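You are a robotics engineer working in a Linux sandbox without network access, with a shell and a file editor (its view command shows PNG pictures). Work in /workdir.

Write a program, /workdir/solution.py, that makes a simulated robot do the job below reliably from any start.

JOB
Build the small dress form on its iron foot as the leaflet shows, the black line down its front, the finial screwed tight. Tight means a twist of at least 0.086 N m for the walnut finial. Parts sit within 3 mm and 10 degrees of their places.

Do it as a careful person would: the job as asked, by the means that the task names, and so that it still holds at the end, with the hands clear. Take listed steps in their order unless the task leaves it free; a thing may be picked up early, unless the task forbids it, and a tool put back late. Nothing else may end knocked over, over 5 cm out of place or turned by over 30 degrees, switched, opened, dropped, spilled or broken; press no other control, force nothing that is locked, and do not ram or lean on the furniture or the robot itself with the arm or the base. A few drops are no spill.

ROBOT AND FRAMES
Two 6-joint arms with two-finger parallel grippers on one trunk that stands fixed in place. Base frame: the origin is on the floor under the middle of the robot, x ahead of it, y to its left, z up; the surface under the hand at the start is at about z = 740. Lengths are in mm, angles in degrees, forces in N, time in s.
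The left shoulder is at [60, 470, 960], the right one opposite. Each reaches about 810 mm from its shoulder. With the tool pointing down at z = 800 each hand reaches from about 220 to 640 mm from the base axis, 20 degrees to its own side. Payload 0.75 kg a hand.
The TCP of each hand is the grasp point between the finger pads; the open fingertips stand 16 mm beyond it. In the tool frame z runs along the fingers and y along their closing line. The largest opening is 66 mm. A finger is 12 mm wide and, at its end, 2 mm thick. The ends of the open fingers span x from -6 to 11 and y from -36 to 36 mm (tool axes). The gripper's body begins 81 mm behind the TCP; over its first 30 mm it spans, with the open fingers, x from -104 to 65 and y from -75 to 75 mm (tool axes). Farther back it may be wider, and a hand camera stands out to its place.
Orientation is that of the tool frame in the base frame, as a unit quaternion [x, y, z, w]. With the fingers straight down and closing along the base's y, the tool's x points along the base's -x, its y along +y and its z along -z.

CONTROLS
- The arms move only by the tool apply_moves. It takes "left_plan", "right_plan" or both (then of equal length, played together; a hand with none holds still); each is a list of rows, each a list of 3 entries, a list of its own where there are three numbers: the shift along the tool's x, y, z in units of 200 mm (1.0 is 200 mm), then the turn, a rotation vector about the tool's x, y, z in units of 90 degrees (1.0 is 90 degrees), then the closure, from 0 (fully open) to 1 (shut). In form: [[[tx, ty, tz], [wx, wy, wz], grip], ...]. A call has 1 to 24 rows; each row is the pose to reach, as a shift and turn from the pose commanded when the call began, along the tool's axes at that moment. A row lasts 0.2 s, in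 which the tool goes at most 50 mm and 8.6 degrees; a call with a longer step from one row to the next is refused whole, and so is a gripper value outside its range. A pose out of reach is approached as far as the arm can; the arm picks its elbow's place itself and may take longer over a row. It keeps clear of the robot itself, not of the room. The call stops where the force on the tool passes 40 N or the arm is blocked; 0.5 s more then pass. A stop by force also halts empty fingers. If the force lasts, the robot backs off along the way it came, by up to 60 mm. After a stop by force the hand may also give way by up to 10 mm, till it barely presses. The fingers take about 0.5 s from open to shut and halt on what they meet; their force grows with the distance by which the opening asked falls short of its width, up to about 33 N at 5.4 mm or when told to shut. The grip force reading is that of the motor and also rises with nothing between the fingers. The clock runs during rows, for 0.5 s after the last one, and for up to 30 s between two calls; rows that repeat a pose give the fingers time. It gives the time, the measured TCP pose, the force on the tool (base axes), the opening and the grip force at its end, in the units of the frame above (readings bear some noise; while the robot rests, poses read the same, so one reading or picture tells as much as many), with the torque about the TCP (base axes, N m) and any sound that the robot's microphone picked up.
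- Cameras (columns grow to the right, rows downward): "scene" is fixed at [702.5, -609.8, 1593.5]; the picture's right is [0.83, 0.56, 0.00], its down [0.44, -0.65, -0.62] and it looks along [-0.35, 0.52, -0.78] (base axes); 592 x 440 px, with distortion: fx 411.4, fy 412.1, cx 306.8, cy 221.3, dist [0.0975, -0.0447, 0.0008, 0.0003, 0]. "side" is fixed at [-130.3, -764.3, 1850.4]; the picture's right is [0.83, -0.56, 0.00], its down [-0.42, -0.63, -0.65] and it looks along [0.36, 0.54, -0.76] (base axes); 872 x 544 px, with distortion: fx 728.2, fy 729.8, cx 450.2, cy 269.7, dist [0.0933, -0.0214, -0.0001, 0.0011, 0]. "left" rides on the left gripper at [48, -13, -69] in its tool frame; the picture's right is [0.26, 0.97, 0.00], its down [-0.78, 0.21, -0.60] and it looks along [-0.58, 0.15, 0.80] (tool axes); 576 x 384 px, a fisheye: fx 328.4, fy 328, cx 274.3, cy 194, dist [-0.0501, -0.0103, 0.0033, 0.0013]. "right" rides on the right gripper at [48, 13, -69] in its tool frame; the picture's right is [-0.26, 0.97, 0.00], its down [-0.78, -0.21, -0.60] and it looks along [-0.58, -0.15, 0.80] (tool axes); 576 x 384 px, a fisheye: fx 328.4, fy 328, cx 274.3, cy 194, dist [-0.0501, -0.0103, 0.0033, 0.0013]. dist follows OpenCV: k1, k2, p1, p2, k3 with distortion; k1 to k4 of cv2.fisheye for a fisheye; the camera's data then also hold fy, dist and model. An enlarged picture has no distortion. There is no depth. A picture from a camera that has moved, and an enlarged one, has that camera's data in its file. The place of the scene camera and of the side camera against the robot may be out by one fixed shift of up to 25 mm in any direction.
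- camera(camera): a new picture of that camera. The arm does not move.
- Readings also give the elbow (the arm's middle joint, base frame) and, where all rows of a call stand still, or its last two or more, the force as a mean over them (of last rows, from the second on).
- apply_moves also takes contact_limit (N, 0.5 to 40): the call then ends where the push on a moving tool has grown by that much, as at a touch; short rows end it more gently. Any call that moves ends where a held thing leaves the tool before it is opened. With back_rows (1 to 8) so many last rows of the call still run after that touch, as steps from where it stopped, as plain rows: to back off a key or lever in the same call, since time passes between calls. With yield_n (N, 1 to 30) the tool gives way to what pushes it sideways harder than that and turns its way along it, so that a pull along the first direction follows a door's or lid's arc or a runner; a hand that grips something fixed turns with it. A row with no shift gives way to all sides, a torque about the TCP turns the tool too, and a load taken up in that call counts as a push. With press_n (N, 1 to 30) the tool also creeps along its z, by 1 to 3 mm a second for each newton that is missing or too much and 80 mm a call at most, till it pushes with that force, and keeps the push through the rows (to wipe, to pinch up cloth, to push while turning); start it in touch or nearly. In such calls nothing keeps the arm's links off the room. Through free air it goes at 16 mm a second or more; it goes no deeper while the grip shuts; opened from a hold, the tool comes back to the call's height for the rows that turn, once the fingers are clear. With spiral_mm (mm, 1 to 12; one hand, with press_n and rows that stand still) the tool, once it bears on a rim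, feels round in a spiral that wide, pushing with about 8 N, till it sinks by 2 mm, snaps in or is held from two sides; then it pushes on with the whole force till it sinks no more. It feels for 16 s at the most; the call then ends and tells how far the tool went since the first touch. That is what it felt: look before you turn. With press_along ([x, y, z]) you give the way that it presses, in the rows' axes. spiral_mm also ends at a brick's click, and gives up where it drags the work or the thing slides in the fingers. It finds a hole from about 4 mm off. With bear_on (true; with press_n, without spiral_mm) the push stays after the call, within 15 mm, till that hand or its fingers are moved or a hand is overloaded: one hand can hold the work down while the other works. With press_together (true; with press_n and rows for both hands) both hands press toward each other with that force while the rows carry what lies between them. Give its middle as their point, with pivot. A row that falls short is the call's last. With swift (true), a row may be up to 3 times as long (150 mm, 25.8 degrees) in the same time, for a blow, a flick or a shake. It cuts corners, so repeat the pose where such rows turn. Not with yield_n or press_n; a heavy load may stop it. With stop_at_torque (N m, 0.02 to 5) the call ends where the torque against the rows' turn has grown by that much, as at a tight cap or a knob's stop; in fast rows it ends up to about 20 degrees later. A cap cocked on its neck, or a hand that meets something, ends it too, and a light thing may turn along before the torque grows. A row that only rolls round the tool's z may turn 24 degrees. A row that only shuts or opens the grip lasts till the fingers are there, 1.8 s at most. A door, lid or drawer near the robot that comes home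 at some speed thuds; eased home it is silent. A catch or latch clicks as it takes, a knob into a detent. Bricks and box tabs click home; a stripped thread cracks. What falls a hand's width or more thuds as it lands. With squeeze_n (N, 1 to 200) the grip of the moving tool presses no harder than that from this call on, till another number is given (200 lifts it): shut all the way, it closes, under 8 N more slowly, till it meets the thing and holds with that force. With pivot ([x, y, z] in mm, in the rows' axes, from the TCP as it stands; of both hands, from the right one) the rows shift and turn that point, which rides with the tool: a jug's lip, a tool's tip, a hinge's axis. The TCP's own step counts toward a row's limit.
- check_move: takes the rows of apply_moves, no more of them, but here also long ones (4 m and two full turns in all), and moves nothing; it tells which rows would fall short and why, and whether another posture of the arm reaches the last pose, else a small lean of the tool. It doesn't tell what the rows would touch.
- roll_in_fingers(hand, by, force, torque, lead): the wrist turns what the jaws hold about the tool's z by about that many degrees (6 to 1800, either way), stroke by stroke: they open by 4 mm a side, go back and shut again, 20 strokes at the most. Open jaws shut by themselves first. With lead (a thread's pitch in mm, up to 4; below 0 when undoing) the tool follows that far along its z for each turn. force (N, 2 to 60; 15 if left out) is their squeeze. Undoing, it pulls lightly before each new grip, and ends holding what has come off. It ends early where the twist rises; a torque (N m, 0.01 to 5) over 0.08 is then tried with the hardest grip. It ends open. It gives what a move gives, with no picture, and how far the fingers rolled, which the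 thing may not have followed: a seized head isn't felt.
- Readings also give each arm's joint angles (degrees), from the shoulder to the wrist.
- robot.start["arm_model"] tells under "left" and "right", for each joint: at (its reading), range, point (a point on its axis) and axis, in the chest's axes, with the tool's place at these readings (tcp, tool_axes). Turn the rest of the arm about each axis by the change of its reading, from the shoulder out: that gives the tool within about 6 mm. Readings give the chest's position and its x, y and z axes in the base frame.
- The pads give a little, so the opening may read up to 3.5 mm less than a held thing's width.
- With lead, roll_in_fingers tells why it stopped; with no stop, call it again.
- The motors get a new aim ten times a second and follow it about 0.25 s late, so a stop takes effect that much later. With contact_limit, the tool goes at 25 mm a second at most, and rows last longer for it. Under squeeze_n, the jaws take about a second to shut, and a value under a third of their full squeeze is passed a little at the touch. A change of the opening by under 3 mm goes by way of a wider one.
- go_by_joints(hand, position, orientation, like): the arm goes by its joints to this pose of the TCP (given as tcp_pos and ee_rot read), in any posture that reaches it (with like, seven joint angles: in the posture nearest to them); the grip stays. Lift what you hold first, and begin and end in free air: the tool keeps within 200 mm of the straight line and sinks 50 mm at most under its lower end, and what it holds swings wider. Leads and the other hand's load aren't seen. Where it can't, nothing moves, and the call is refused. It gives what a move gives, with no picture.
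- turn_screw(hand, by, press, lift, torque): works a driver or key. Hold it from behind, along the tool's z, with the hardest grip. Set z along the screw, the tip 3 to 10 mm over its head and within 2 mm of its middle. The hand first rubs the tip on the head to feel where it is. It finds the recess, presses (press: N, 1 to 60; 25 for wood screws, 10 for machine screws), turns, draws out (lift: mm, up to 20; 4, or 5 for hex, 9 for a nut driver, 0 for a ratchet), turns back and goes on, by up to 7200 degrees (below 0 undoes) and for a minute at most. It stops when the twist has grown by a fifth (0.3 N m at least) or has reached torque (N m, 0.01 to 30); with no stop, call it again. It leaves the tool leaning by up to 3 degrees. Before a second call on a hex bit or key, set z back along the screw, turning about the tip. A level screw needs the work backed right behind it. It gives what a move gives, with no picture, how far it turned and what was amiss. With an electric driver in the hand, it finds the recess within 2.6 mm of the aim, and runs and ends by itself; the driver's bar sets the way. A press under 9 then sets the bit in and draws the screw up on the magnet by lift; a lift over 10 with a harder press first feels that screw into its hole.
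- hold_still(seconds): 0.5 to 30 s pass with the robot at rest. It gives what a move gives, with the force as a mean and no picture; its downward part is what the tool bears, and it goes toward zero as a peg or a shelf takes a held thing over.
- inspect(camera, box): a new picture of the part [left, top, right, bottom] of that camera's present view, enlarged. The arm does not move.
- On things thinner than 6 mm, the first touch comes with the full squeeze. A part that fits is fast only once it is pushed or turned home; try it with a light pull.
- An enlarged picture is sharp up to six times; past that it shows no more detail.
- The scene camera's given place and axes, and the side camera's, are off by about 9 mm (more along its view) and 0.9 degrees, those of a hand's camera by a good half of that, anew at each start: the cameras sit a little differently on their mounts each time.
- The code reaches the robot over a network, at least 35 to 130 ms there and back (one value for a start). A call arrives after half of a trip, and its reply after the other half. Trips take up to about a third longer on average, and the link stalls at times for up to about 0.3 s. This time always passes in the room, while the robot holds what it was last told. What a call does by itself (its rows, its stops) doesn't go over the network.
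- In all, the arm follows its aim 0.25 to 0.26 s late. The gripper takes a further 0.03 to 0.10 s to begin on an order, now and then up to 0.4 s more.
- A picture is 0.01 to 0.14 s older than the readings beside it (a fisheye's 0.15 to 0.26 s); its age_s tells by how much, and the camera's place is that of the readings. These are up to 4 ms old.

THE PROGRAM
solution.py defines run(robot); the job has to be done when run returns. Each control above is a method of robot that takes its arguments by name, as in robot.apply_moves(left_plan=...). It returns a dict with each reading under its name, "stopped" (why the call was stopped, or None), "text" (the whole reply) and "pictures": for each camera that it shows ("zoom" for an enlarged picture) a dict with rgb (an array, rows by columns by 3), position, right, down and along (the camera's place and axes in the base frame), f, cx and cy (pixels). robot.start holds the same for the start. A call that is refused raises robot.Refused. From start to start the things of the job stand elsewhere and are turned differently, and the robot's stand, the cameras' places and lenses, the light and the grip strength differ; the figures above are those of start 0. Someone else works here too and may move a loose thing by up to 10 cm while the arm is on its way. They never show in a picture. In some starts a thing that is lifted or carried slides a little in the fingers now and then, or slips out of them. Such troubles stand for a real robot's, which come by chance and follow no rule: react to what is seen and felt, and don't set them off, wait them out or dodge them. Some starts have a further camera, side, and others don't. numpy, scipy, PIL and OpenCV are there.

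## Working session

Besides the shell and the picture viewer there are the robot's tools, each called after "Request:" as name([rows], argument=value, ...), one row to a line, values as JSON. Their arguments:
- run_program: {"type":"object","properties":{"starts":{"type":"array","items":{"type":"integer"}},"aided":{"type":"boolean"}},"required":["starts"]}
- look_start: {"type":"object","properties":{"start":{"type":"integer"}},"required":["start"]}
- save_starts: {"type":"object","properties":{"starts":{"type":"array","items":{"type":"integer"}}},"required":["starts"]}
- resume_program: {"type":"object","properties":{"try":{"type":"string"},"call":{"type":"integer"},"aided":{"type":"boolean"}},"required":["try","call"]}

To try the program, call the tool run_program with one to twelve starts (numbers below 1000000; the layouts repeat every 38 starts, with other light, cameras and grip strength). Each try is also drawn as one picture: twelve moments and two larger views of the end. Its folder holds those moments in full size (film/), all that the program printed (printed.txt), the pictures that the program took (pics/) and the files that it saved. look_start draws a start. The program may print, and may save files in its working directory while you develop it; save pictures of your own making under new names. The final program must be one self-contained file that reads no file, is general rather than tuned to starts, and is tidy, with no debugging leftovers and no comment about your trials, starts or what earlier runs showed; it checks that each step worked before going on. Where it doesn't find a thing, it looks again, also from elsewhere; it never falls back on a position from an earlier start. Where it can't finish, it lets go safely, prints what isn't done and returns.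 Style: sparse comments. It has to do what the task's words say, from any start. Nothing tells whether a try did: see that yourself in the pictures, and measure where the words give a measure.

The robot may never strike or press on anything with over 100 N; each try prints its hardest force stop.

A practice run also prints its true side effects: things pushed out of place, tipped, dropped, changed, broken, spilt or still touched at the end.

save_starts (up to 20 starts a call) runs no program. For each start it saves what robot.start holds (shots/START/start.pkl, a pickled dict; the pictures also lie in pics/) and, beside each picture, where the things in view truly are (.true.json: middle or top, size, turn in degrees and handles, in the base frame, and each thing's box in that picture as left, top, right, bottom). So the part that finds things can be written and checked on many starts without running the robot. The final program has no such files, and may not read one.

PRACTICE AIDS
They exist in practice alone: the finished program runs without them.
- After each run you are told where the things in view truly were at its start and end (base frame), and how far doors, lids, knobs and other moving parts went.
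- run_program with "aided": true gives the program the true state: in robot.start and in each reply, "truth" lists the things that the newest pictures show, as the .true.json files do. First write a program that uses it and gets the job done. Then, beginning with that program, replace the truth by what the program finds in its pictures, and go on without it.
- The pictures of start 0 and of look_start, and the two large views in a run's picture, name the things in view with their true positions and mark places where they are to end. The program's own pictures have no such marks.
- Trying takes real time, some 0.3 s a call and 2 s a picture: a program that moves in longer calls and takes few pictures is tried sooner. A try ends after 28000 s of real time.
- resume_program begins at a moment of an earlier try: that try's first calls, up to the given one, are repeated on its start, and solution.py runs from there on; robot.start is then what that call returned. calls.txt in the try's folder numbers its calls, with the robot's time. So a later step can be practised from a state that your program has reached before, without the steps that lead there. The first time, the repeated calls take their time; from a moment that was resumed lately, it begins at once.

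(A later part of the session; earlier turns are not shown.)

```bash
cd /workdir && cat src/a_geom.py src/b_parts.py src/d_arm.py
```

```text
"""Builds the dress form: one arm stacks the parts and screws the finial on, the other fetches for it."""
import contextlib
import itertools
import math

import cv2
import numpy as np
from scipy.optimize import linear_sum_assignment
from scipy.spatial import ConvexHull

cv2.setNumThreads(1)

UP = np.array([0.0, 0.0, 1.0])


# ---------------------------------------------------------------- poses (mm, degrees)

def norm(v):
    return np.sqrt(np.einsum("...i,...i", v, v))


def unit(v):
    return v / (norm(v)[..., None] + 1e-12)


def across(a, b):
    """Level distance."""
    return norm((a - b)[..., :2])


def wrap(angle):
    return (angle + 180) % 360 - 180


def bearing(v):
    return math.degrees(math.atan2(v[1], v[0]))


def heading(angle):
    return np.array([math.cos(math.radians(angle)), math.sin(math.radians(angle)), 0.0])


def between(a, b):
    return math.degrees(math.acos(np.clip(unit(a) @ unit(b), -1, 1)))


def pose(shift=(0, 0, 0), turn=(0, 0, 0)):
    T = np.eye(4)
    T[:3, :3] = cv2.Rodrigues(np.radians(np.asarray(turn, float)))[0]
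    T[:3, 3] = shift
    return T


def spin(angle):
    return pose(turn=(0, 0, angle))


def turn_of(T):
    R = T[:3, :3]
    s = np.array([R[2, 1] - R[1, 2], R[0, 2] - R[2, 0], R[1, 0] - R[0, 1]]) / 2
    c = (np.trace(R) - 1) / 2
    if c < -0.99:
        return np.degrees(cv2.Rodrigues(np.ascontiguousarray(R))[0].ravel())
    return unit(s) * math.degrees(math.atan2(norm(s), c))


def inv(T):
    U = np.eye(4)
    U[:3, :3] = T[:3, :3].T
    U[:3, 3] = -U[:3, :3] @ T[:3, 3]
    return U


def apply(T, points):
    return np.asarray(points, float) @ T[:3, :3].T + T[:3, 3]


def moved(T, shift, turn=(0, 0, 0)):
    """T shifted, and turned about its own origin, both in the outer axes."""
    U = pose(turn=turn) @ T
    U[:3, 3] = T[:3, 3] + shift
    return U


def raised(T, dz):
    return moved(T, UP * dz)


def placed(T, local, point):
    """T shifted so that its point `local` lies at `point`."""
    return moved(T, np.asarray(point, float) - apply(T, local))


def gap(A, B):
    """Shift and turn that take pose A to pose B, in the outer axes."""
    return B[:3, 3] - A[:3, 3], turn_of(B[:3, :3] @ A[:3, :3].T)


def tilt_of(T):
    return between(T[:3, 2], UP)


def levelled(T, axis=UP):
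    """T with the least turn that lays its z along the axis."""
    return moved(T, 0, unit(np.cross(T[:3, 2], axis)) * between(T[:3, 2], axis))


def yaw_of(T):
    return bearing(levelled(T)[:3, 0])


# ---------------------------------------------------------------- shapes

class Solid:
    """A body lofted through rings of points, or, from a single ring, a flat mark."""

    def __init__(self, rings, paint=None, crease=28):
        rings = np.asarray(rings, float)
        self.paint = paint
        m, n = rings.shape[:2]
        self.points = rings.reshape(-1, 3)
        at = np.arange(m * n).reshape(m, n)
        nxt = np.roll(rings, -1, 1)
        caps = np.repeat(unit(np.cross(rings, nxt).sum(1))[:, None], n, 1)
        walls = unit(np.cross(nxt[1:] - rings[:-1], rings[1:] - nxt[:-1]))
        first = -caps[:1] if m > 1 else caps
        self.ends = np.stack([np.r_[at, at[:-1]], np.r_[np.roll(at, -1, 1), at[1:]]], -1).reshape(-1, 2)
        self.normals = np.stack([np.r_[first, walls, walls].reshape(-1, 3),
                                 np.r_[walls, caps[-1:], np.roll(walls, 1, 1)].reshape(-1, 3)])
        self.sharp = (self.normals[0] * self.normals[1]).sum(1) < math.cos(math.radians(crease))
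        self.flat = m == 1
        self._planes = None
        self.corners = rings[:, ::max(1, n // 24)].reshape(-1, 3)
        self.middle = (self.corners.min(0) + self.corners.max(0)) / 2
        self.radius = norm(self.corners - self.middle).max()
        some = np.linspace(0, len(self.corners) - 1, min(len(self.corners), 17)).astype(int)
        self.probes = self.middle + 0.6 * (self.corners[some] - self.middle)

    def edges_from(self, eye):
        facing = (self.normals * unit(eye - self.points[self.ends[:, 0]])).sum(2)
        if self.flat:
            return self.ends[facing[0] > 0.2]
        front = facing > 0
        return self.ends[(front[0] != front[1]) | (self.sharp & front[0])]

    def hides(self, eye, points, grow):
        rays, middle = points - eye, self.middle - eye
        near = middle @ middle - (unit(rays) @ middle) ** 2 < (self.radius + grow) ** 2
        if self.flat or not near.any():
            return near & False
        if self._planes is None:
            self._planes = np.unique(ConvexHull(self.corners).equations.round(3), axis=0).astype(np.float32)
        normal, offset = self._planes[:, :3], self._planes[:, 3] - np.float32(grow)
        rate = rays[near].astype(np.float32) @ normal.T + np.float32(1e-9)
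        t = -(normal @ eye.astype(np.float32) + offset) / rate
        near[near] = np.where(rate < 0, t, 0).max(1, initial=0) < np.where(rate > 0, t, 1).min(1, initial=1)
        return near


class Wire(Solid):
    """An open line that shows from every side."""

    def edges_from(self, eye):
        return self.ends[:-1]


def oval(z, a, front=None, back=None, power=2.0, n=48):
    t = np.arange(n) * 2 * np.pi / n
    r = (np.abs(np.cos(t)) ** power + np.abs(np.sin(t)) ** power) ** (-1 / power)
    return np.c_[a * r * np.cos(t), np.where(t > np.pi, front or a, back or a) * r * np.sin(t), np.full(n, float(z))]


def rectangle(z, x0, x1, y0, y1):
    return np.array([[x0, y0, z], [x1, y0, z], [x1, y1, z], [x0, y1, z]], float)


def trapezoid(z, back, front, depth, inset=0.0):
    slope = (back - front) / depth / 2
    side = inset * math.hypot(1, slope)
    b, f, d = back / 2 - side - slope * inset, front / 2 - side + slope * inset, depth / 2 - inset
    return np.array([[-f, -d, z], [f, -d, z], [b, d, z], [-b, d, z]])


# ---------------------------------------------------------------- the kit

BIG_KEY, SMALL_KEY, PEG = (32, 22, 14), (15, 8, 11), 9
BOARD, LEAFLET = np.array([165.0, 390.0, 9.0]), np.array([148.0, 210.0, 265.0])

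# The torso every 6 mm, its shoulders every 3 mm: half width, depth to the front, depth to the back, bust.
TORSO_LEVELS = np.r_[0:144:6, 144:169:3]
TORSO = np.array([
    [42.0, 42.9, 43.5, 43.9, 44.0, 43.6, 42.6, 41.4, 40.0, 38.2, 35.8, 33.5, 31.5, 30.1, 29.5, 30.0, 31.0,
     32.2, 33.4, 34.8, 36.0, 36.9, 37.6, 38.3, 39.6, 41.3, 43.3, 44.8, 44.6, 42.9, 39.2, 31.3, 19.0],
    [25.0, 25.4, 25.7, 25.9, 26.0, 26.0, 25.8, 25.5, 25.1, 24.5, 23.6, 22.7, 22.1, 21.8, 21.9, 22.4, 23.1,
     24.4, 25.8, 27.3, 28.6, 29.7, 29.9, 28.7, 27.0, 25.3, 23.5, 21.6, 20.0, 18.5, 17.1, 15.5, 14.1],
    [28.0, 28.9, 29.5, 29.9, 30.0, 29.7, 29.0, 28.1, 27.1, 25.7, 24.2, 22.7, 21.6, 20.7, 20.3, 20.3, 20.6,
     21.0, 21.6, 22.2, 22.6, 22.9, 23.2, 23.1, 23.6, 23.3, 22.8, 22.2, 21.5, 20.5, 19.1, 17.2, 15.0],
    [0] * 18 + [0.3, 0.65, 1.25, 2.15, 2.55, 1.65] + [0] * 9]).T


class Part:
    """Origin: the middle of the underside. The front is -y. `height` is where the next part sits."""

    def __init__(self, name, height, solids, is_round=False, keyed=True):
        self.name, self.height, self.solids, self.round, self.keyed = name, height, solids, is_round, keyed
        self.corners = np.concatenate([solid.corners for solid in solids])
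        self.half = np.abs(solids[0].points[:, :2]).max(0)
        self.top, self.slab = self.corners[:, 2].max(), height < 1.2 * self.half.min()
        self.middle = UP * height / 2
        self.radius = norm(self.corners - self.middle).max()
        self.pose = self.last_seen = self.missed_at = None

    @property
    def centre(self):
        return apply(self.pose, self.middle)

    def attitudes(self, tumbled=False):
        """The ways it may rest, each with its middle over the origin."""
        if tumbled and not self.round:
            tips = np.arange(0, 360, 2.0)
            lows = np.array([apply(pose(turn=(tip, 0, 0)), self.corners - self.middle)[:, 2].min() for tip in tips])
            tips = tips[np.all([lows > np.roll(lows, k) for k in (-3, -2, -1, 1, 2, 3)], 0)]
        else:
            tips = [0, 92] if not self.slab or tumbled and self.name == "ring" else [0]
        poses = [spin(yaw) @ pose(turn=(tip, 0, 0)) for tip in tips
                 for yaw in (range(0, 360, 15 if self.radius > 20 else 45) if tip or self.keyed else [0])]
        return [placed(T, self.middle, UP * -apply(T, self.corners - self.middle)[:, 2].min()) for T in poses]

    def distance(self, points):
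        """Roughly how far points, given in its own frame, lie outside it."""
        nearest = np.inf
        for solid in self.solids:
            if not solid.flat:
                half, p = np.ptp(solid.corners, axis=0) / 2, np.abs(points - solid.middle) + 1e-6
                k = norm(p[:, :2] / half[:2])
                aside = k * (k - 1) / norm(p[:, :2] / half[:2] ** 2) - 1
                nearest = np.minimum(nearest, np.maximum(aside, p[:, 2] - half[2]))
        return nearest


def peg(z, key, paint):
    return Solid([trapezoid(z, *key), trapezoid(z + PEG - 1.95, *key), trapezoid(z + PEG, *key, 1.75)], paint)


def socket(key):
    return Solid([trapezoid(0, *key, -0.3)[::-1]])


def turned(heights, radii, paint, crease=28, n=48):
    return Solid([oval(z, r, n=n) for z, r in zip(heights, radii)], paint, crease)


def section(name, k, paint, key):
    rings = []
    for z, (a, front, back, bust) in zip(TORSO_LEVELS - 24 * k, TORSO):
        if 0 <= z <= 24:
            ring = oval(z, a, front, back, 2.33, 72)
            aside = np.degrees(np.arctan2(ring[:, 0], -ring[:, 1]))
            swell = bust * sum(np.exp(-((aside - lobe) / 36.6) ** 2) for lobe in (-27, 27))
            rings.append(ring + unit(ring * [1, 1, 0]) * swell[:, None])
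    seam = np.array(rings)[:, 54]
    line = Solid([np.r_[seam + [0.93, -0.1, 0], seam[::-1] - [0.93, 0.1, 0]]])
    rim = [Solid(rings[-1:])] if key == SMALL_KEY else []
    return Part(name, 24, [Solid(rings, "linen", 40), peg(24, key, paint), socket(BIG_KEY), line] + rim)


def make_kit():
    """The parts in the leaflet's order."""
    dome = turned([0, 7.3, 9.1, 12.4, 14.5, 15.5, 16.3], [60, 60, 57, 48, 36, 24, 14], "iron", 70, 72)
    dot = Solid([oval(14.3, 4, n=24) - [0, 40, 0]], "white")
    plate = Solid([oval(0, 41.6, 24.0, 27.1, 2.33, 72), oval(13, 42, 25, 28, 2.33, 72)], "walnut")
    column = turned(np.linspace(0, 55, 7), [13.4, 13.3, 12.9, 12.4, 12.7, 13.2, 13.5], "walnut")
    neck = turned(np.linspace(0, 20, 4), [13.55, 12.8, 12.45, 12.6], "linen")
    stud = turned([20, 38.4, 40], [2.95, 2.95, 2], "brass", 45, 24)
    finial = turned([3.1, 6.2, 17.5, 20.5, 23, 25], [9.2, 12.7, 12.7, 10.3, 7.3, 2.2], "walnut", 60)
    bore = Solid([oval(0, 3.5, n=24)[::-1]])
    torso = zip(["hem", "hip", "belly", "waist", "rib", "bust", "shoulder"],
                ["red", "orange", "yellow", "green", "teal", "blue", "purple"])
    return [Part("foot", 20, [dome, peg(20, SMALL_KEY, "brass"), turned([16.3, 20], [13.55] * 2, None), dot], True),
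            Part("column", 55, [column, peg(55, SMALL_KEY, "linen"), socket(SMALL_KEY)], True),
            Part("plate", 13, [plate, peg(13, BIG_KEY, "linen"), socket(SMALL_KEY)]),
            *[section(name, k, paint, BIG_KEY if k < 6 else SMALL_KEY) for k, (name, paint) in enumerate(torso)],
            Part("neck", 20, [neck, stud, socket(SMALL_KEY)], True, False),
            Part("ring", 10, [turned([0, 10], [14.5] * 2, "silver"), Solid([oval(10, 3.5, n=24)]), bore], True, False),
            Part("finial", 25, [finial, turned([0, 3.1], [8.9] * 2, None), bore], True, False)]


def make_neck_underside():
    return Part("underside", 0, [Solid([oval(0, 13.55)[::-1]]), socket(SMALL_KEY)])


def make_fingertips():
    """The outlines of the open fingers' ends, in the tool frame."""
    tip = np.array([[12.4, 42.9, -5], [8.4, 33, 16], [-1.95, 33, 16], [-8.7, 34.7, -5]])
    return Part("fingertips", 16, [Wire([tip]), Wire([tip * [1, -1, 1]])])


def make_board():
    """Origin: the middle of its top."""
    x, y, _ = BOARD
    return Part("board", 0, [Solid([rectangle(0, -x, x, -y, y)])])


def make_leaflet():
    """The sheet on its stand. Origin: the middle of its lower edge; it leans back along +x."""
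    back, half, top = LEAFLET
    return Part("leaflet", top, [Solid([rectangle(8, 0, 2, -half, half), rectangle(top, back, back + 2, -half, half)])])


# ---------------------------------------------------------------- arms

CRANK, LINK, HAND, OPENING = 59.6, 300.0, 199.7, 66.0
LOWEST, HIGHEST = np.array([-165, -60, 14, -165, 13, -165]), np.array([165, 68, 160, 165, 121, 165])
PARK = np.array([0.0, -25, 108, 0, 97, 0])
PLAY, LEARNING = np.array([0.28, 0.7, 0.4, 0.03, 0.02, 0.2]), np.array([0.4, 0.6, 0.5, 0.05, 0.05, 0.1])
PAD = np.array([2.5, 0.0, 9.0])
FINGER = Solid([rectangle(-75, -20, 20, 5, 26), rectangle(-45, -28, 30, 4, 28),
                rectangle(-22, -19, 20, 2.5, 22), rectangle(16, -2.5, 8, 0, 2)])


class Trouble(Exception):
    """A step did not work out."""


def finger_poses(tool, width):
    return [tool @ np.diag([1, side, 1, 1]) @ pose((0, width / 2, 0)) for side in (1, -1)]


def finger_ends(tool, width):
    return np.concatenate([apply(T, FINGER.points[-4:]) for T in finger_poses(tool, width)])


def hinge(axis, angle, shift=(0, 0, 0)):
    c, s = math.cos(math.radians(angle)), math.sin(math.radians(angle))
    x, y, z = shift
    if axis == "y":
        return np.array([[c, 0, s, x], [0, 1, 0, y], [-s, 0, c, z], [0, 0, 0, 1]])
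    return np.array([[c, -s, 0, x], [s, c, 0, y], [0, 0, 1, z], [0, 0, 0, 1]])


class Arm:
    """Works in true joint angles: what the motors read, plus offsets that the pictures give."""

    def __init__(self, robot, side):
        self.robot, self.side = robot, side
        self.shoulder = np.add(robot.start["chest position"], robot.start["arm_model"][side]["point"][1])
        self.offset, self.sag, self.trend = np.zeros(6), np.zeros(6), np.zeros(6)
        self.closure, self.load, self.grip, self.astray = 0.0, None, None, False
        self.read(robot.start)
        self.command = self.aim = self.motors
        self.camera = Camera(robot, side, self)

    def fk(self, q):
        return (hinge("z", q[0], self.shoulder) @ hinge("y", q[1]) @ hinge("y", q[2], (CRANK, 0, LINK))
                @ hinge("z", q[3], (0, 0, LINK)) @ hinge("y", q[4]) @ hinge("z", q[5], (0, 0, HAND)))

    def ik(self, T):
        x, y, z = T[:3, 3] - HAND * T[:3, 2] - self.shoulder
        upper, crank = math.hypot(CRANK, LINK), math.degrees(math.atan2(CRANK, LINK))
        d = min(max(math.hypot(x, y, z), 20), upper + LINK - 1e-6)
        swing, lean = math.degrees(math.atan2(y, x)), math.degrees(math.atan2(math.hypot(x, y), z))
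        first = lean - math.degrees(math.acos((upper ** 2 + d * d - LINK ** 2) / (2 * upper * d))) - crank
        second = lean + math.degrees(math.acos((LINK ** 2 + d * d - upper ** 2) / (2 * LINK * d)))
        M = (hinge("z", swing) @ hinge("y", second)).T @ T
        wrist = math.atan2(M[1, 2], M[0, 2]), math.acos(max(-1, min(1, M[2, 2]))), math.atan2(M[2, 1], -M[2, 0])
        return np.array([swing, first, second - first, *map(math.degrees, wrist)])

    def solve(self, T, spare=0):
        q, spare = self.ik(T), spare * np.array([1, 0.25, 0.8, 1, 0.5, 1])
        return q if ((q > LOWEST + spare) & (q < HIGHEST - spare)).all() else None

    @property
    def joints(self):
        return self.motors + self.offset

    @property
    def tool(self):
        return self.fk(self.joints)

    @property
    def load_pose(self):
        return self.tool @ inv(self.grip)

    @property
    def empty(self):
        return self.width < 1.5

    def read(self, reply):
        *axis, w = reply[self.side + "_ee_rot"]
        turn = unit(axis) * 2 * math.degrees(math.atan2(norm(axis), w))
        self.motors = self.ik(pose(reply[self.side + "_tcp_pos"], turn))
        self.width, self.twist = reply[self.side + "_width"], reply[self.side + "_wrist_torque"][2]
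        return reply

    def reset(self, q):
        """Goes to a posture by the robot's own path, after which the commanded pose is known exactly."""
        T = self.fk(q - self.offset)
        turn = np.radians(turn_of(T))
        mirror = 1 if self.side == "right" else -1
        self.read(self.robot.go_by_joints(
            hand=self.side, position=T[:3, 3].tolist(),
            orientation=[*(unit(turn) * math.sin(norm(turn) / 2)).tolist(), math.cos(norm(turn) / 2)],
            like=np.insert((q - self.offset) * [mirror, 1, 1, mirror, 1, mirror], 2, 0).tolist()))
        self.command, self.aim, self.astray = q - self.offset, q, False

    def send(self, commands, **options):
        """Plays motor commands, one a row, or more where the step is too long for one."""
        path = []
        for a, b in zip([self.command, *commands], commands):
            shift, turn = gap(self.fk(a), self.fk(b))
            most = 8.2 if np.abs(a - b)[:5].max() > 1e-6 else 23
            path += list(np.linspace(a, b, int(max(norm(shift) / 47, norm(turn) / most)) + 2)[1:])
        for first in range(0, len(path), 24):
            start, width = inv(self.fk(self.command)), self.width
            steps = [start @ self.fk(q) for q in path[first:first + 24]]
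            rows = [[(T[:3, 3] / 200).tolist(), (turn_of(T) / 90).tolist(), self.closure] for T in steps]
            reply = self.read(self.robot.apply_moves(**{self.side + "_plan": rows}, **options))
            self.command = path[first + len(rows) - 1]
            if slid := self.load and not self.empty and self.width < width - 6:
                self.grip = placed(self.grip, PAD, UP * self.load.top)
            if reply["stopped"] or norm(gap(self.fk(self.command), self.fk(self.motors))[0]) > 45:
                self.command, self.aim, self.astray = self.motors, self.joints, True
                if "torque grew" in (reply["stopped"] or ""):
                    break
                raise Trouble(f"a move {reply['stopped'] or 'fell short of its aim'}")
            if slid:
                raise Trouble(f"the {self.load.name} has slid down to its peg")
        return reply

    def roll(self, by, pace=22.0, **options):
        """Turns the last joint alone, by `pace` degrees a row."""
        path = np.linspace(self.command, self.command + [0, 0, 0, 0, 0, by], int(abs(by) / pace) + 2)[1:]
        for stretch in np.array_split(path, int(abs(by) / 155) + 1):
            self.send(stretch, **options)
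        self.aim = self.joints

    def follow(self, path, rest=1):
        """Plays postures, one a row, leading each joint by its friction."""
        commands = []
        for q in path:
            self.trend = np.clip(self.trend + (q - self.aim) / 0.1, -1, 1)
            self.aim = q
            commands.append(q - self.offset + self.sag + PLAY * self.trend)
        self.send(commands + commands[-1:] * rest)

    def travel(self, stations):
        """Sweeps through postures in free air, gently at both ends."""
        stations = [self.aim, *stations]
        dense = np.concatenate([np.linspace(a, b, 25) for a, b in zip(stations, stations[1:])])
        poses = [self.fk(q) for q in dense]
        steps = [max(norm(s) / 40, norm(t) / 7.2) + 1e-6 for s, t in map(gap, poses, poses[1:])]
        run = np.r_[0, np.cumsum(steps)]
        calls = math.ceil(run[-1] / 21)
        rows = np.arange(math.ceil(run[-1] / calls + 1))
        pace = np.minimum(np.minimum(rows, rows[::-1]) + 0.5, 1)
        for k in range(calls):
            at = (k + np.cumsum(pace) / pace.sum()) * run[-1] / calls
            self.follow(np.transpose([np.interp(at, run, column) for column in dense.T]), int(k == calls - 1))
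        self.learn()

    def learn(self):
        self.sag = (self.sag + LEARNING * (self.aim - self.joints)).clip(-2, 2)
        self.aim = self.joints

    def relax(self):
        """From the next row on, no joint strains against its friction, so that none slips by itself."""
        self.aim, self.trend = self.joints, np.zeros(6)

    def glide(self, T, step=12.0, rest=1):
        """Moves the tool along a straight line."""
        start = self.fk(self.aim)
        shift, turn = gap(start, T)
        n = math.ceil(max(norm(shift) / step, norm(turn) / 6, 0.5))
        path = [self.ik(moved(start, shift * k / n, turn * k / n)) for k in range(1, n + 1)]
        for first in range(0, n, 22):
            self.follow(path[first:first + 22], rest)

    def open(self, width=OPENING):
        self.closure = max(0.0, 1 - width / OPENING)
        self.send([self.command])

    def shut(self):
        self.open(0)
```

```bash
cd /workdir && cat src/g_job.py
```

```text
# ---------------------------------------------------------------- the job

SHOULDER, WRIST = np.array([0, 1, 0, 0, 0, 0]), np.array([0, 0, 0, 1, 1, 1])
FINIAL_HOLD, STROKE, TIGHT = (1.0, 0.0, 22.5), (-160, 130), 0.086
KEY_PLAY, ROCKING = 30, (-16, 28, -21, 14, -7, 2)
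MOST_STEPS, MOST_SETBACKS, MOST_STROKES = 100, 12, 12


class Job:
    def __init__(self, robot):
        self.robot = robot
        self.arms = [Arm(robot, "left"), Arm(robot, "right")]
        self.fixed = [Camera(robot, name) for name in ("scene", "side") if name in robot.start["pictures"]]
        self.bench = Bench(self.arms)
        self.plan = Planner(self.bench)
        self.kit = self.bench.kit
        self.built, self.made_room = 1, set()
        self.axis = self.thread_end = None
        self.measured = self.centred = self.tight = False

    def go(self, arm, target):
        """Takes an arm to a posture, or its tool to a pose."""
        q = arm.solve(target) if target is not None and target.ndim == 2 else target
        if q is None:
            raise Trouble(f"a pose is out of the {arm.side} arm's reach")
        arm.travel(self.plan.route(arm, q))

    def park(self, arm):
        if np.abs(arm.aim - PARK)[:3].max() > 10:
            self.go(arm, np.r_[PARK[:5], arm.aim[5].clip(-60, 60)])

    # ------------------------------------------------------------ looking

    def survey(self):
        bench = self.bench
        for arm in self.arms:
            arm.reset(PARK)
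        fits = []
        for camera in self.fixed:
            fits = fits or [fit for _, fit in bench.scan(camera.take((450, 0, bench.table), 650), self.kit[:1])]
        middle, views = best(fits).pose[1, 3] if fits else 0, []
        for arm, side in zip(self.arms, (1, -1)):
            for x, y, roll in ((380, 330, -40), (530, 300, 20), (510, 60, 80), (390, 80, 140)):
                point = np.array([x, middle + side * y, bench.table])
                q = self.plan.gaze(arm, point, 390, -side * roll)
                if q is not None:
                    arm.travel([q])
                    views.append(arm.camera.take(point, 235))
            arm.travel([np.r_[PARK[:5], arm.aim[5].clip(-60, 60)]])
        bench.digest(views)
        bench.find_leaflet(self.fixed)
        self.hunt(bench.missing())

    def hunt(self, parts, near=None):
        """Looks until those parts are found: round the given point, then from every camera all over the board."""
        bench = self.bench
        spots = list(apply(bench.board.pose, [(x, y, 0) for y in (-360, -120, 120, 360) for x in (-110, 110)]))
        looks = [(camera, spot) for camera in (*self.fixed, None) for spot in spots]
        if near is not None:
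            looks.sort(key=lambda look: norm(look[1] - near) + 200 * (look[0] is None))
            looks = [(camera, near) for camera in (None, *self.fixed)] + looks
        for camera, spot in looks:
            if all(part.pose is not None for part in parts):
                return
            view = camera.take(spot, 175) if camera else self.hover_view(spot)
            if view:
                hits = bench.scan(view, bench.missing(), 250)
                if near is not None and all(fit.quality < SURE for _, fit in hits):
                    hits += bench.scan(view, parts, 250, tumbled=True)
                sought = bench.missing()
                bench.adopt([(view, *hit) for hit in hits], 3 if near is None else 8)
                for part in sought:
                    if part.pose is not None and tilt_of(part.pose) > 0.1:
                        self.examine(part)
        for part in parts:
            part.missed_at = None

    def examine(self, part):
        """A second, closer look at a part that does not seem to stand plainly on the board."""
        centre = part.centre
        view = self.hover_view(centre, 200, part.radius + 30)
        guesses = [part.pose] + [placed(T, part.middle, centre) for T in part.attitudes(True)]
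        fit = self.bench.spot(view, part, guesses, 25, (10, 10, 15, 8, 8, 10))
        trace("examine", _looked(self, (view, fit), view and view.camera, part, part.pose))
        if fit:
            self.bench.note(view, part, fit)
        elif view:
            self.refute(part)

    def hover_view(self, point, distance=330, radius=180):
        arm = min(self.arms, key=lambda a: norm(a.shoulder - point))
        self.park(self.plan.other(arm))
        q = self.plan.gaze(arm, point, distance, aside=30)
        if q is None:
            return None
        arm.closure = 0.0
        self.go(arm, q)
        return arm.camera.take(point, radius)

    def look_at(self, camera, part, T, radius=14, doubt=(6, 6, 6, 5, 5, 10), blockers=()):
        """A close look at a part that should be near pose T: the view and the fit, if any."""
        view = camera.take(apply(T, part.middle), part.radius + radius + 4)
        yaws = range(0, 360, 15) if part.keyed and part.round else (0, 12, -12, 180) if part.keyed else (0,)
        return view, self.bench.spot(view, part, [T @ spin(yaw) for yaw in yaws], radius, doubt, blockers)

    def check_load(self, arm):
        """Measures how the held part sits in the fingers."""
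        if arm.empty:
            raise Trouble(f"the {arm.load.name} is not in the fingers")
        tilt = 0.1 if arm.load.name == "finial" else 3  # It is too like a ball to show a tilt.
        fit = (self.look_at(arm.camera, arm.load, arm.load_pose, 9, (3, 3, 3, tilt, tilt, 2 * tilt))[1]
               or self.look_at(arm.camera, arm.load, arm.load_pose, 22, [10] * 3 + [3 * tilt] * 3)[1])
        if fit:
            arm.grip = inv(fit.pose) @ arm.tool
        return fit

    # ------------------------------------------------------------ handling

    def close_on(self, arm, part, grip):
        """Looks at a part from just above it, goes down and shuts the fingers on it."""
        self.park(self.plan.other(arm))
        arm.closure = 0.0
        self.go(arm, backed(part.pose @ grip.pose, STANDOFF))
        planned = part.pose
        view, fit = self.look_at(arm.camera, part, planned)
        if not fit:
            self.refute(part)
            raise Trouble(f"the {part.name} is not where it was")
        self.bench.note(view, part, fit)
        trace("afloat", part.name, fit.afloat)
        if part.round:
            grip.pose = spin(-turn_of(inv(planned) @ part.pose)[2]) @ grip.pose
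        tool = part.pose @ grip.pose
        if (norm(gap(planned, part.pose)[0]) > 8 or norm(gap(arm.tool, tool)[1]) > 8) \
                and self.plan.reaches(arm, part.pose, grip, self.bench.standing(part)) is None:
            raise Trouble(f"the {part.name} lies differently")
        arm.closure = 1 - grip.opening / OPENING
        arm.glide(backed(tool, 26), 20)
        arm.learn()
        for _ in range(3):
            arm.glide(tool, 9)
            arm.learn()
            if norm(gap(arm.tool, tool)[0] * [1, 1, 1.5]) < 2.2:
                break
        arm.shut()
        arm.aim = arm.joints

    def lose(self, part, near):
        self.bench.forget(part)
        part.last_seen = np.r_[near[:2], self.bench.table]

    def refute(self, part):
        part.missed_at = part.centre
        self.lose(part, part.centre if part.last_seen is None else part.last_seen)

    def pick(self, arm, part, grip):
        self.close_on(arm, part, grip)
        held = inv(arm.tool) @ part.pose
        arm.load, arm.grip = part, inv(placed(inv(grip.pose), grip.point, apply(held, grip.point) * [1, 0, 1]))
        self.lose(part, part.centre)
        if arm.empty:
            raise Trouble(f"the fingers missed the {part.name}")
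        arm.glide(moved(arm.tool, UP * 35 - heading(arm.aim[0]) * 6), 18, 0)

    def put(self, arm, T):
        self.go(arm, moved(T @ arm.grip, UP * 30 - heading(arm.ik(T @ arm.grip)[0]) * 5))
        planned = arm.grip
        self.check_load(arm)
        shift, turn = gap(planned, arm.grip)
        if norm(shift) > 9 or norm(turn) > 10:
            raise Trouble(f"the {arm.load.name} has shifted in the fingers")
        if arm.solve(raised(T, 8) @ arm.grip) is None:
            arm.grip = planned
        arm.glide(raised(T, 8) @ arm.grip)
        arm.learn()
        arm.glide(raised(T, -1.5) @ arm.grip, 5)
        part = arm.load
        self.release(arm, T)
        if part.slab and tilt_of(T) > 10:
            self.lose(part, part.centre)

    def release(self, arm, T, clear=STANDOFF):
        part, arm.load = arm.load, None
        part.pose = T
        arm.open(arm.width + 14)
        arm.aim = arm.joints
        arm.glide(backed(arm.tool, clear), 15, 0)
        arm.open()
        arm.learn()

    def relocate(self, part, for_later=False):
        """Brings a part to where the builder can take it, or else makes room for that."""
        plan, wanted = self.plan, part
        move = plan.relocation(part, for_later) or for_later and plan.relocation(part, False)
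        if not move:
            spot, size = (plan.dock, 50) if plan.within_reach(part, self.bench.standing(part)) else (part.centre, 70)
            loose = [p for p in self.kit[self.built:]
                     if p is not part and p.pose is not None and (part, p) not in self.made_room]
            for other in sorted(loose, key=lambda p: across(p.centre, spot)):
                if not move and across(other.centre, spot) < size + other.half.mean():
                    self.made_room.add((wanted, other))
                    part, move = other, plan.relocation(other, True)
        if not move:
            plan.berth = max(plan.berth - 13, 4)
            self.examine(wanted)
            raise Trouble(f"no arm can bring the {wanted.name} within reach")
        self.carry(part, *move)

    def carry(self, part, arm, grip, T):
        planned = grip.pose
        self.pick(arm, part, grip)
        self.put(arm, T @ planned @ inv(grip.pose))

    def slide_foot(self):
        """The foot is too heavy to lift: it is drawn along the board by its boss."""
        foot, plan, arm = self.kit[0], self.plan, self.plan.builder
        grip = plan.hauling_grip()
        self.close_on(arm, foot, grip)
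        path = plan.haul(grip)
        self.lose(foot, (foot.centre + plan.site[:3, 3]) / 2)
        arm.follow(path)
        arm.follow([arm.joints])
        arm.load = foot
        self.release(arm, plan.site)
        view, fit = self.look_at(arm.camera, foot, foot.pose, 25)
        if not fit:
            self.lose(foot, foot.last_seen)
            raise Trouble("the foot did not come along")
        self.bench.note(view, foot, fit)

    # ------------------------------------------------------------ joining

    @property
    def top(self):
        return self.kit[self.built - 1]

    def seat(self):
        return raised(self.top.pose, self.top.height)

    def restack(self, T):
        """Sets the poses of the built parts from that of the top one."""
        upright = levelled(T) if self.top.keyed else self.plan.site
        T = placed(upright, UP * self.top.top, apply(T, UP * self.top.top))
        if self.built == 1 or across(self.axis, T[:3, 3]) > 6:
            self.axis = T[:3, 3]
        for k in reversed(range(self.built)):
            self.kit[k].pose = self.plan.site = T
            T = raised(T, -self.kit[k - 1].height)
        self.measured = True

    def see_top(self, roll=None):
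        """The pose of the top part as the builder sees it, from where it is or from above with the wrist so rolled."""
        arm, top = self.plan.builder, self.top
        if roll is not None:
            arm.closure = 0.0
            point = top.pose[:3, 3] + UP * (top.top + 40)
            self.go(arm, hinge("z", bearing(point - arm.shoulder) - roll, point) @ hinge("y", 180))
        _, fit = self.look_at(arm.camera, top, top.pose, 14, (4, 4, 4, 2.5, 2.5, 6))
        return fit.pose if fit and tilt_of(fit.pose) < 20 else None

    def measure_stack(self):
        """The first time, two opposite looks also tell just where the camera sits beside the wrist's axis."""
        arm, top = self.plan.builder, self.top
        self.park(self.plan.other(arm))
        roll = math.copysign(90, arm.aim[5])
        looks = (T for r in (roll, -roll) if (T := self.see_top(r)) is not None)
        seen = list(itertools.islice(looks, 1 if self.centred else 2))
        if not seen:
            self.lose(top, top.centre)
            self.built = max(self.built - 1, 1)
            raise Trouble(f"the {top.name} is not in its place")
        half = (apply(seen[0], UP * top.height) - apply(seen[-1], UP * top.height)) * [0.5, 0.5, 0]
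        trace("centred", half)
        arm.camera.mount[:3, 3] += half @ arm.tool[:3, :3]
        self.centred |= len(seen) == 2
        self.restack(moved(seen[-1], half))

    def nudge(self, arm, T, height):
        """The turns of shoulder and wrist that bring the held part to a height over pose T. The other joints have
        too much friction for small moves."""
        here, steps = arm.load_pose, np.eye(6)[[1, 3, 4, 5]]
        rates = [np.concatenate(gap(here, arm.fk(arm.joints + step) @ inv(arm.grip)))[[0, 1, 2, 5]] for step in steps]
        miss = np.concatenate(gap(here, raised(T, height)))[[0, 1, 2, 5]]
        return np.linalg.solve(np.transpose(rates), miss).clip(-4, 4) @ steps

    def line_up(self, arm, T, entry):
        """Sets the wrist so that lowering the shoulder alone will bring the held part onto the peg."""
        arm.relax()
        arm.follow([arm.aim + self.nudge(arm, T, entry) * WRIST], 0)

    def lower(self, arm, T, height, entry=0.0, stir=0.0):
        """Sinks the held part by the shoulder, the wrist aiming it at the axis at the height of entry.
        Stirring works it down the peg's chamfer."""
        turns = self.nudge(arm, T, entry)
        goal = np.where(SHOULDER, arm.joints + self.nudge(arm, T, height), arm.aim)
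        goal = np.where(WRIST, arm.joints + turns, goal)
        circles = [goal + WRIST * (self.nudge(arm, moved(T, stir * heading(a), UP * 0.7 * stir * heading(1.5 * a)[1]),
                                              entry) - turns) for a in range(0, 600, 60) if stir]
        arm.follow([*np.linspace(arm.aim, goal, 9 if entry and not stir else 4)[1:], *circles, goal], 0)
        trace("lower", height, stir, *gap(T, arm.load_pose))
        return arm.load_pose[2, 3] - T[2, 3]

    def see_past_load(self, arm, T):
        """The fit of the top part near pose T, where it shows beside the held one."""
        return self.look_at(arm.camera, self.top, T, 3, (2, 2, 0.3, 0.3, 0.3, 1),
                            [(arm.load.solids[0], arm.load_pose, 1.0)])[1]

    def has_caught(self, arm, seat):
        """Lifts the finial a little: if the thread has taken it, the ring comes along."""
        before = arm.load_pose
        self.lower(arm, seat, before[2, 3] - seat[2, 3] + 5, 8)
        stayed, came = (self.see_past_load(arm, T @ self.top.pose) for T in (np.eye(4), arm.load_pose @ inv(before)))
        return bool(came) and (not stayed or came.quality > stayed.quality + 0.05)

    def engage(self, arm):
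        """Feels the held part onto the peg or stud, with so little force that a miss does no harm."""
        part, top = arm.load, self.top
        entry = 10 if part.name == "finial" else top.top - top.height
        on_stud = part.name in ("ring", "finial")
        turn = spin(on_stud * (arm.ik(self.seat() @ arm.grip)[5] - arm.aim[5].clip(-90, 90)))
        self.go(arm, raised(self.seat() @ turn, entry + 24) @ arm.grip)
        for dx, dy in ((0, 0), (0, 0), (1.5, 0), (-1.5, 0), (0, 1.5), (0, -1.5)):
            arm.glide(raised(self.seat() @ turn, entry + 12) @ arm.grip, 7)
            arm.learn()
            if not self.check_load(arm) or tilt_of(arm.load_pose) > 20 \
                    or finger_ends(arm.grip, arm.width)[:, 2].min() < -1.5:
                raise Trouble(f"the {part.name} has shifted in the fingers")
            if part.name == "finial" and (fit := self.see_past_load(arm, top.pose)):
                top.pose = placed(top.pose, UP * top.top, apply(fit.pose, UP * top.top))
            aim = moved(self.seat() @ turn, (dx, dy, 0))
            if arm.solve(aim @ arm.grip) is None:
                raise Trouble(f"the {part.name} cannot be seated as it is held")
            arm.glide(raised(aim, entry + 4) @ arm.grip, 4, 0)
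            self.line_up(arm, aim, entry)
            for depth, stir in ((5, 0), (6, 3), (9, 5)):
                if self.lower(arm, aim, entry - depth, entry, stir) < entry - 3:
                    self.check_load(arm)
                    trace("engaged?", *gap(aim, arm.load_pose))
                    if tilt_of(arm.load_pose) > 6:
                        break
                    if arm.load_pose[2, 3] - aim[2, 3] < entry - 2.8:
                        return aim
            watch(self, "missed")
            if part.name == "finial" and self.has_caught(arm, aim):
                return aim
            arm.glide(raised(arm.tool, 16))
            arm.learn()
        raise Trouble(f"the {part.name} does not go on")

    def press_home(self, arm, seat):
        if arm.load.name == "ring":
            arm.glide(raised(seat, 4) @ arm.grip, 3, 0)
        self.lower(arm, seat, -1)
        height = self.lower(arm, seat, -9)
        if height < -6:
            raise Trouble(f"nothing bears the {arm.load.name}")
        if height > 1.8:
            self.lower(arm, seat, -16, stir=3)
        arm.relax()
        arm.follow([arm.aim], 0)

    def mount(self, part, grip):
        arm = self.plan.builder
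        if part.name == "finial":
            grip.pose = placed(grip.pose, FINIAL_HOLD, (0, 0, 0))
        for _ in range(3):
            self.pick(arm, part, grip)
            if part.name == "neck":
                self.find_socket(arm)
            seat = self.engage(arm)
            if part.name == "finial":
                return self.start_thread(arm, seat)
            self.press_home(arm, seat)
            self.built += 1
            self.release(arm, seat, 42)
            T = next((T for roll in (None, 90, -90) if (T := self.see_top(roll)) is not None), None)
            trace("SEATED", part.name, *(gap(seat, T) if T is not None else ["NOT SEEN"]))
            if T is not None and T[2, 3] - seat[2, 3] < 3.2 and tilt_of(T) < 5:
                return self.restack(T)
            self.built -= 1
            part.pose = T
            if T is None:
                self.lose(part, seat[:3, 3])
                break
        raise Trouble(f"the {part.name} did not stay in its place")

    def find_socket(self, arm):
        """Has the other hand look at the held neck from below, since only its socket tells its front."""
        other, underside = self.plan.other(arm), make_neck_underside()
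        self.go(arm, self.plan.display(arm))
        T = arm.load_pose
        for distance in (190, 150, 215):
            self.go(other, self.plan.gaze(other, T[:3, 3], distance, slants=range(140, 110, -6)))
            view = other.camera.take(T[:3, 3], 48)
            fit = self.bench.spot(view, underside, [T @ spin(yaw) for yaw in range(0, 360, 10)], 22,
                                  blockers=[(FINGER, F, 1.0) for F in finger_poses(arm.tool, arm.width)])
            fit = fit and best(Fit(view, underside, fit.pose @ spin(yaw), [2] * 6) for yaw in range(0, 360, 15))
            trace("socket", _looked(self, (view, fit), other.camera, underside, T))
            if fit and fit.quality > SURE:
                arm.grip = spin(-yaw_of(inv(T) @ fit.pose)) @ arm.grip
                return self.park(other)
        self.park(other)
        raise Trouble("the neck's socket is not to be seen")

    # ------------------------------------------------------------ screwing

    def start_thread(self, arm, seat):
        self.lower(arm, seat, 3, 5)
        arm.relax()
        arm.follow([arm.aim], 0)
        self.built, self.thread_end = self.built + 1, seat[2, 3]
        self.top.pose, arm.load = arm.load_pose, None
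        arm.roll(min(120, 160 - arm.command[5]))
        self.screw(arm)

    def regrip(self, arm):
        """Takes the finial with the wrist wound back and its axis on the stud's, since the form tips at a light push.
        Tells how far the finial has yet to go."""
        arm.open(46)
        arm.roll(STROKE[0] - arm.command[5])
        T = self.see_top()
        if T is None:
            raise Trouble("the finial is not between the fingers")
        T = self.top.pose = placed(spin(0), self.top.middle, apply(T, self.top.middle))
        arm.grip = placed(levelled(inv(T) @ arm.tool, -UP), FINIAL_HOLD, (0, 0, 0))
        for _ in range(2):
            if tilt_of(arm.load_pose) > 1.5 or abs(arm.load_pose[2, 3] - T[2, 3]) > 1.5:
                arm.glide(T @ arm.grip, 8)
                arm.learn()
        self.line_up(arm, T, arm.load_pose[2, 3] - T[2, 3])
        arm.shut()
        if arm.width < 20:
            raise Trouble("the fingers missed the finial")
        return T[2, 3] - self.thread_end

    def run_down(self, arm):
        """Turns the finial until it begins to bear. Tells the twist that the wrist's own friction shows."""
        drags = []
        for _ in range(MOST_STROKES):
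            pace = 22 if self.regrip(arm) > 1.3 else 5
            for _ in range(3):
                arm.roll(np.ptp(STROKE) / 3, pace, stop_at_torque=0.06)
                trace("twist %.2f" % arm.twist, arm.motors[5], arm.width)
                if arm.astray or len(drags) > 2 and arm.twist > np.median(drags) + 0.08:
                    return np.median(drags) if len(drags) > 2 else 0.04
                drags.append(arm.twist)
        raise Trouble("the finial's thread does not take")

    def see_shoulders(self, arm, expected):
        """How far the shoulders, which the held finial half hides, stand off the foot's axis and turned against it."""
        shoulder = self.kit[-4]
        view = arm.camera.take(shoulder.centre, shoulder.radius + 12)
        guesses = [shoulder.pose @ spin(expected + yaw) for yaw in (0, 6, -6, 12, -12)]
        fit = self.bench.spot(view, shoulder, guesses, 8, (3, 3, 1, 1, 1, 10), needed=0.7 * FOUND)
        trace("shoulders", _looked(self, (view, fit), arm.camera, shoulder, guesses[0]))
        if not fit or abs(more := yaw_of(inv(guesses[0]) @ fit.pose)) > 16:
            return np.zeros(3), expected
        beyond_play = min(expected + more + 1.1 * KEY_PLAY, 0)  # By this much the foot itself has turned.
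        shoulder.pose = shoulder.pose @ spin(beyond_play)
        return (apply(fit.pose, shoulder.middle) - self.axis).clip(-4, 4) * [1, 1, 0], expected + more - beyond_play

    def straighten(self, arm, drag):
        """Tightening turns every key to the end of its play. Rocking within that play straightens the black line.
        Only the wrist moves, so that the neck is not lifted off its peg."""
        for expected in (-KEY_PLAY, 0, 0):
            shift, turn = self.see_shoulders(arm, expected)
            trace("askew", shift, turn)
            if norm(shift) < 1.6 and abs(turn) < 4:
                return
            arm.roll(1.3 * turn, 4)
            arm.send([arm.command + self.nudge(arm, moved(arm.load_pose, -shift), 0) * WRIST])
            for rock in ROCKING:
                arm.roll(rock, 4)
                if arm.twist < -drag - TIGHT:
                    raise Trouble("the finial may have come loose")

    def screw(self, arm):
        drag, twists = self.run_down(arm), [0.0] * 3
        while np.mean(twists[-3:]) < 1.65 * TIGHT and len(twists) < 20:
            arm.roll(2.5)
            twists.append(arm.twist - drag)
        trace("twists", np.array(twists) * 100, drag * 100)
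        reached = np.convolve(twists, np.ones(3) / 3).max()
        if reached > TIGHT:
            self.straighten(arm, drag)
        arm.open(46)
        self.free_hand(arm)
        T = self.see_top()
        trace("final", T is not None and T[:3, 3] - [*self.axis[:2], self.thread_end])
        if T is None or not -4 < T[2, 3] - self.thread_end < 2 or reached < 1.2 * TIGHT:
            raise Trouble("the finial is not tight on the ring")
        self.tight = True

    # ------------------------------------------------------------ the whole

    def step(self):
        plan, foot, part = self.plan, self.kit[0], self.kit[min(self.built, len(self.kit) - 1)]
        if self.bench.leaflet.pose is None:
            self.survey()
        for missing in self.bench.missing():
            if missing in (foot, part) or missing.last_seen is not None:
                self.hunt([missing], missing.last_seen)
            if missing.pose is None and missing in (foot, part):
                raise Trouble(f"the {missing.name} is not to be seen")
            missing.last_seen = None
        if plan.site is None:
            plan.choose_site()
        if self.built == 1 and (blocker := plan.in_the_way()):
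            self.relocate(blocker, for_later=True)
        elif plan.foot_astray():
            self.slide_foot()
        elif not self.measured:
            self.measure_stack()
        elif part is self.top:
            self.screw(plan.builder)
        elif grip := plan.mounting_grip(part, part.pose):
            self.mount(part, grip)
        else:
            self.relocate(part)

    def free_hand(self, arm):
        """After a mishap: gets clear, and lays down what the fingers still hold."""
        arm.relax()
        if arm.astray or arm.closure > 0:
            if not arm.load:
                arm.open(arm.width + 14)
            if arm.solve(backed(arm.tool, 45)) is not None:
                with contextlib.suppress(Trouble):
                    arm.glide(backed(arm.tool, 45))
        if arm.load and arm.empty:
            self.lose(arm.load, arm.tool[:3, 3])
            arm.load, arm.astray = None, True
        if arm.astray:
            arm.reset(arm.joints)
        if arm.load:
            grip = Grip(arm.load.middle, 0, 0, arm.width)
            grip.pose = arm.grip
            settings = (self.plan.settings(arm, arm.load, [grip], arm.load_pose, upright=u) for u in (True, False))
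            for _, T in itertools.chain(*settings):
                return self.put(arm, T)
            raise Trouble(f"there is no place for the {arm.load.name}")

    def work(self):
        """Takes step after step, recovering from mishaps, and tells the last one."""
        setbacks, reason, unsettled = [], "too many steps", False
        for _ in range(MOST_STEPS):
            try:
                for arm in self.arms * unsettled:
                    self.free_hand(arm)
                unsettled = False
                if self.tight or setbacks.count(self.built) > MOST_SETBACKS:
                    for arm in self.arms:
                        self.park(arm)
                    break
                checkpoint(self, "step")
                self.step()
            except (Trouble, self.robot.Refused) as trouble:
                trace("TROUBLE", trouble)
                print(f"Setback: {trouble}.")
                setbacks.append(self.built)
                reason, unsettled, self.measured = trouble, True, False
        return reason


def run(robot):
    job = Job(robot)
    reason = job.work()
    if job.tight:
        print("The dress form is built and its finial is tight.")
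    else:
        left = [f"the {part.name} is not on" for part in job.kit[job.built:]] or ["the finial is not tight"]
        print(f"Not done: {', '.join(left)} ({reason}).")
```

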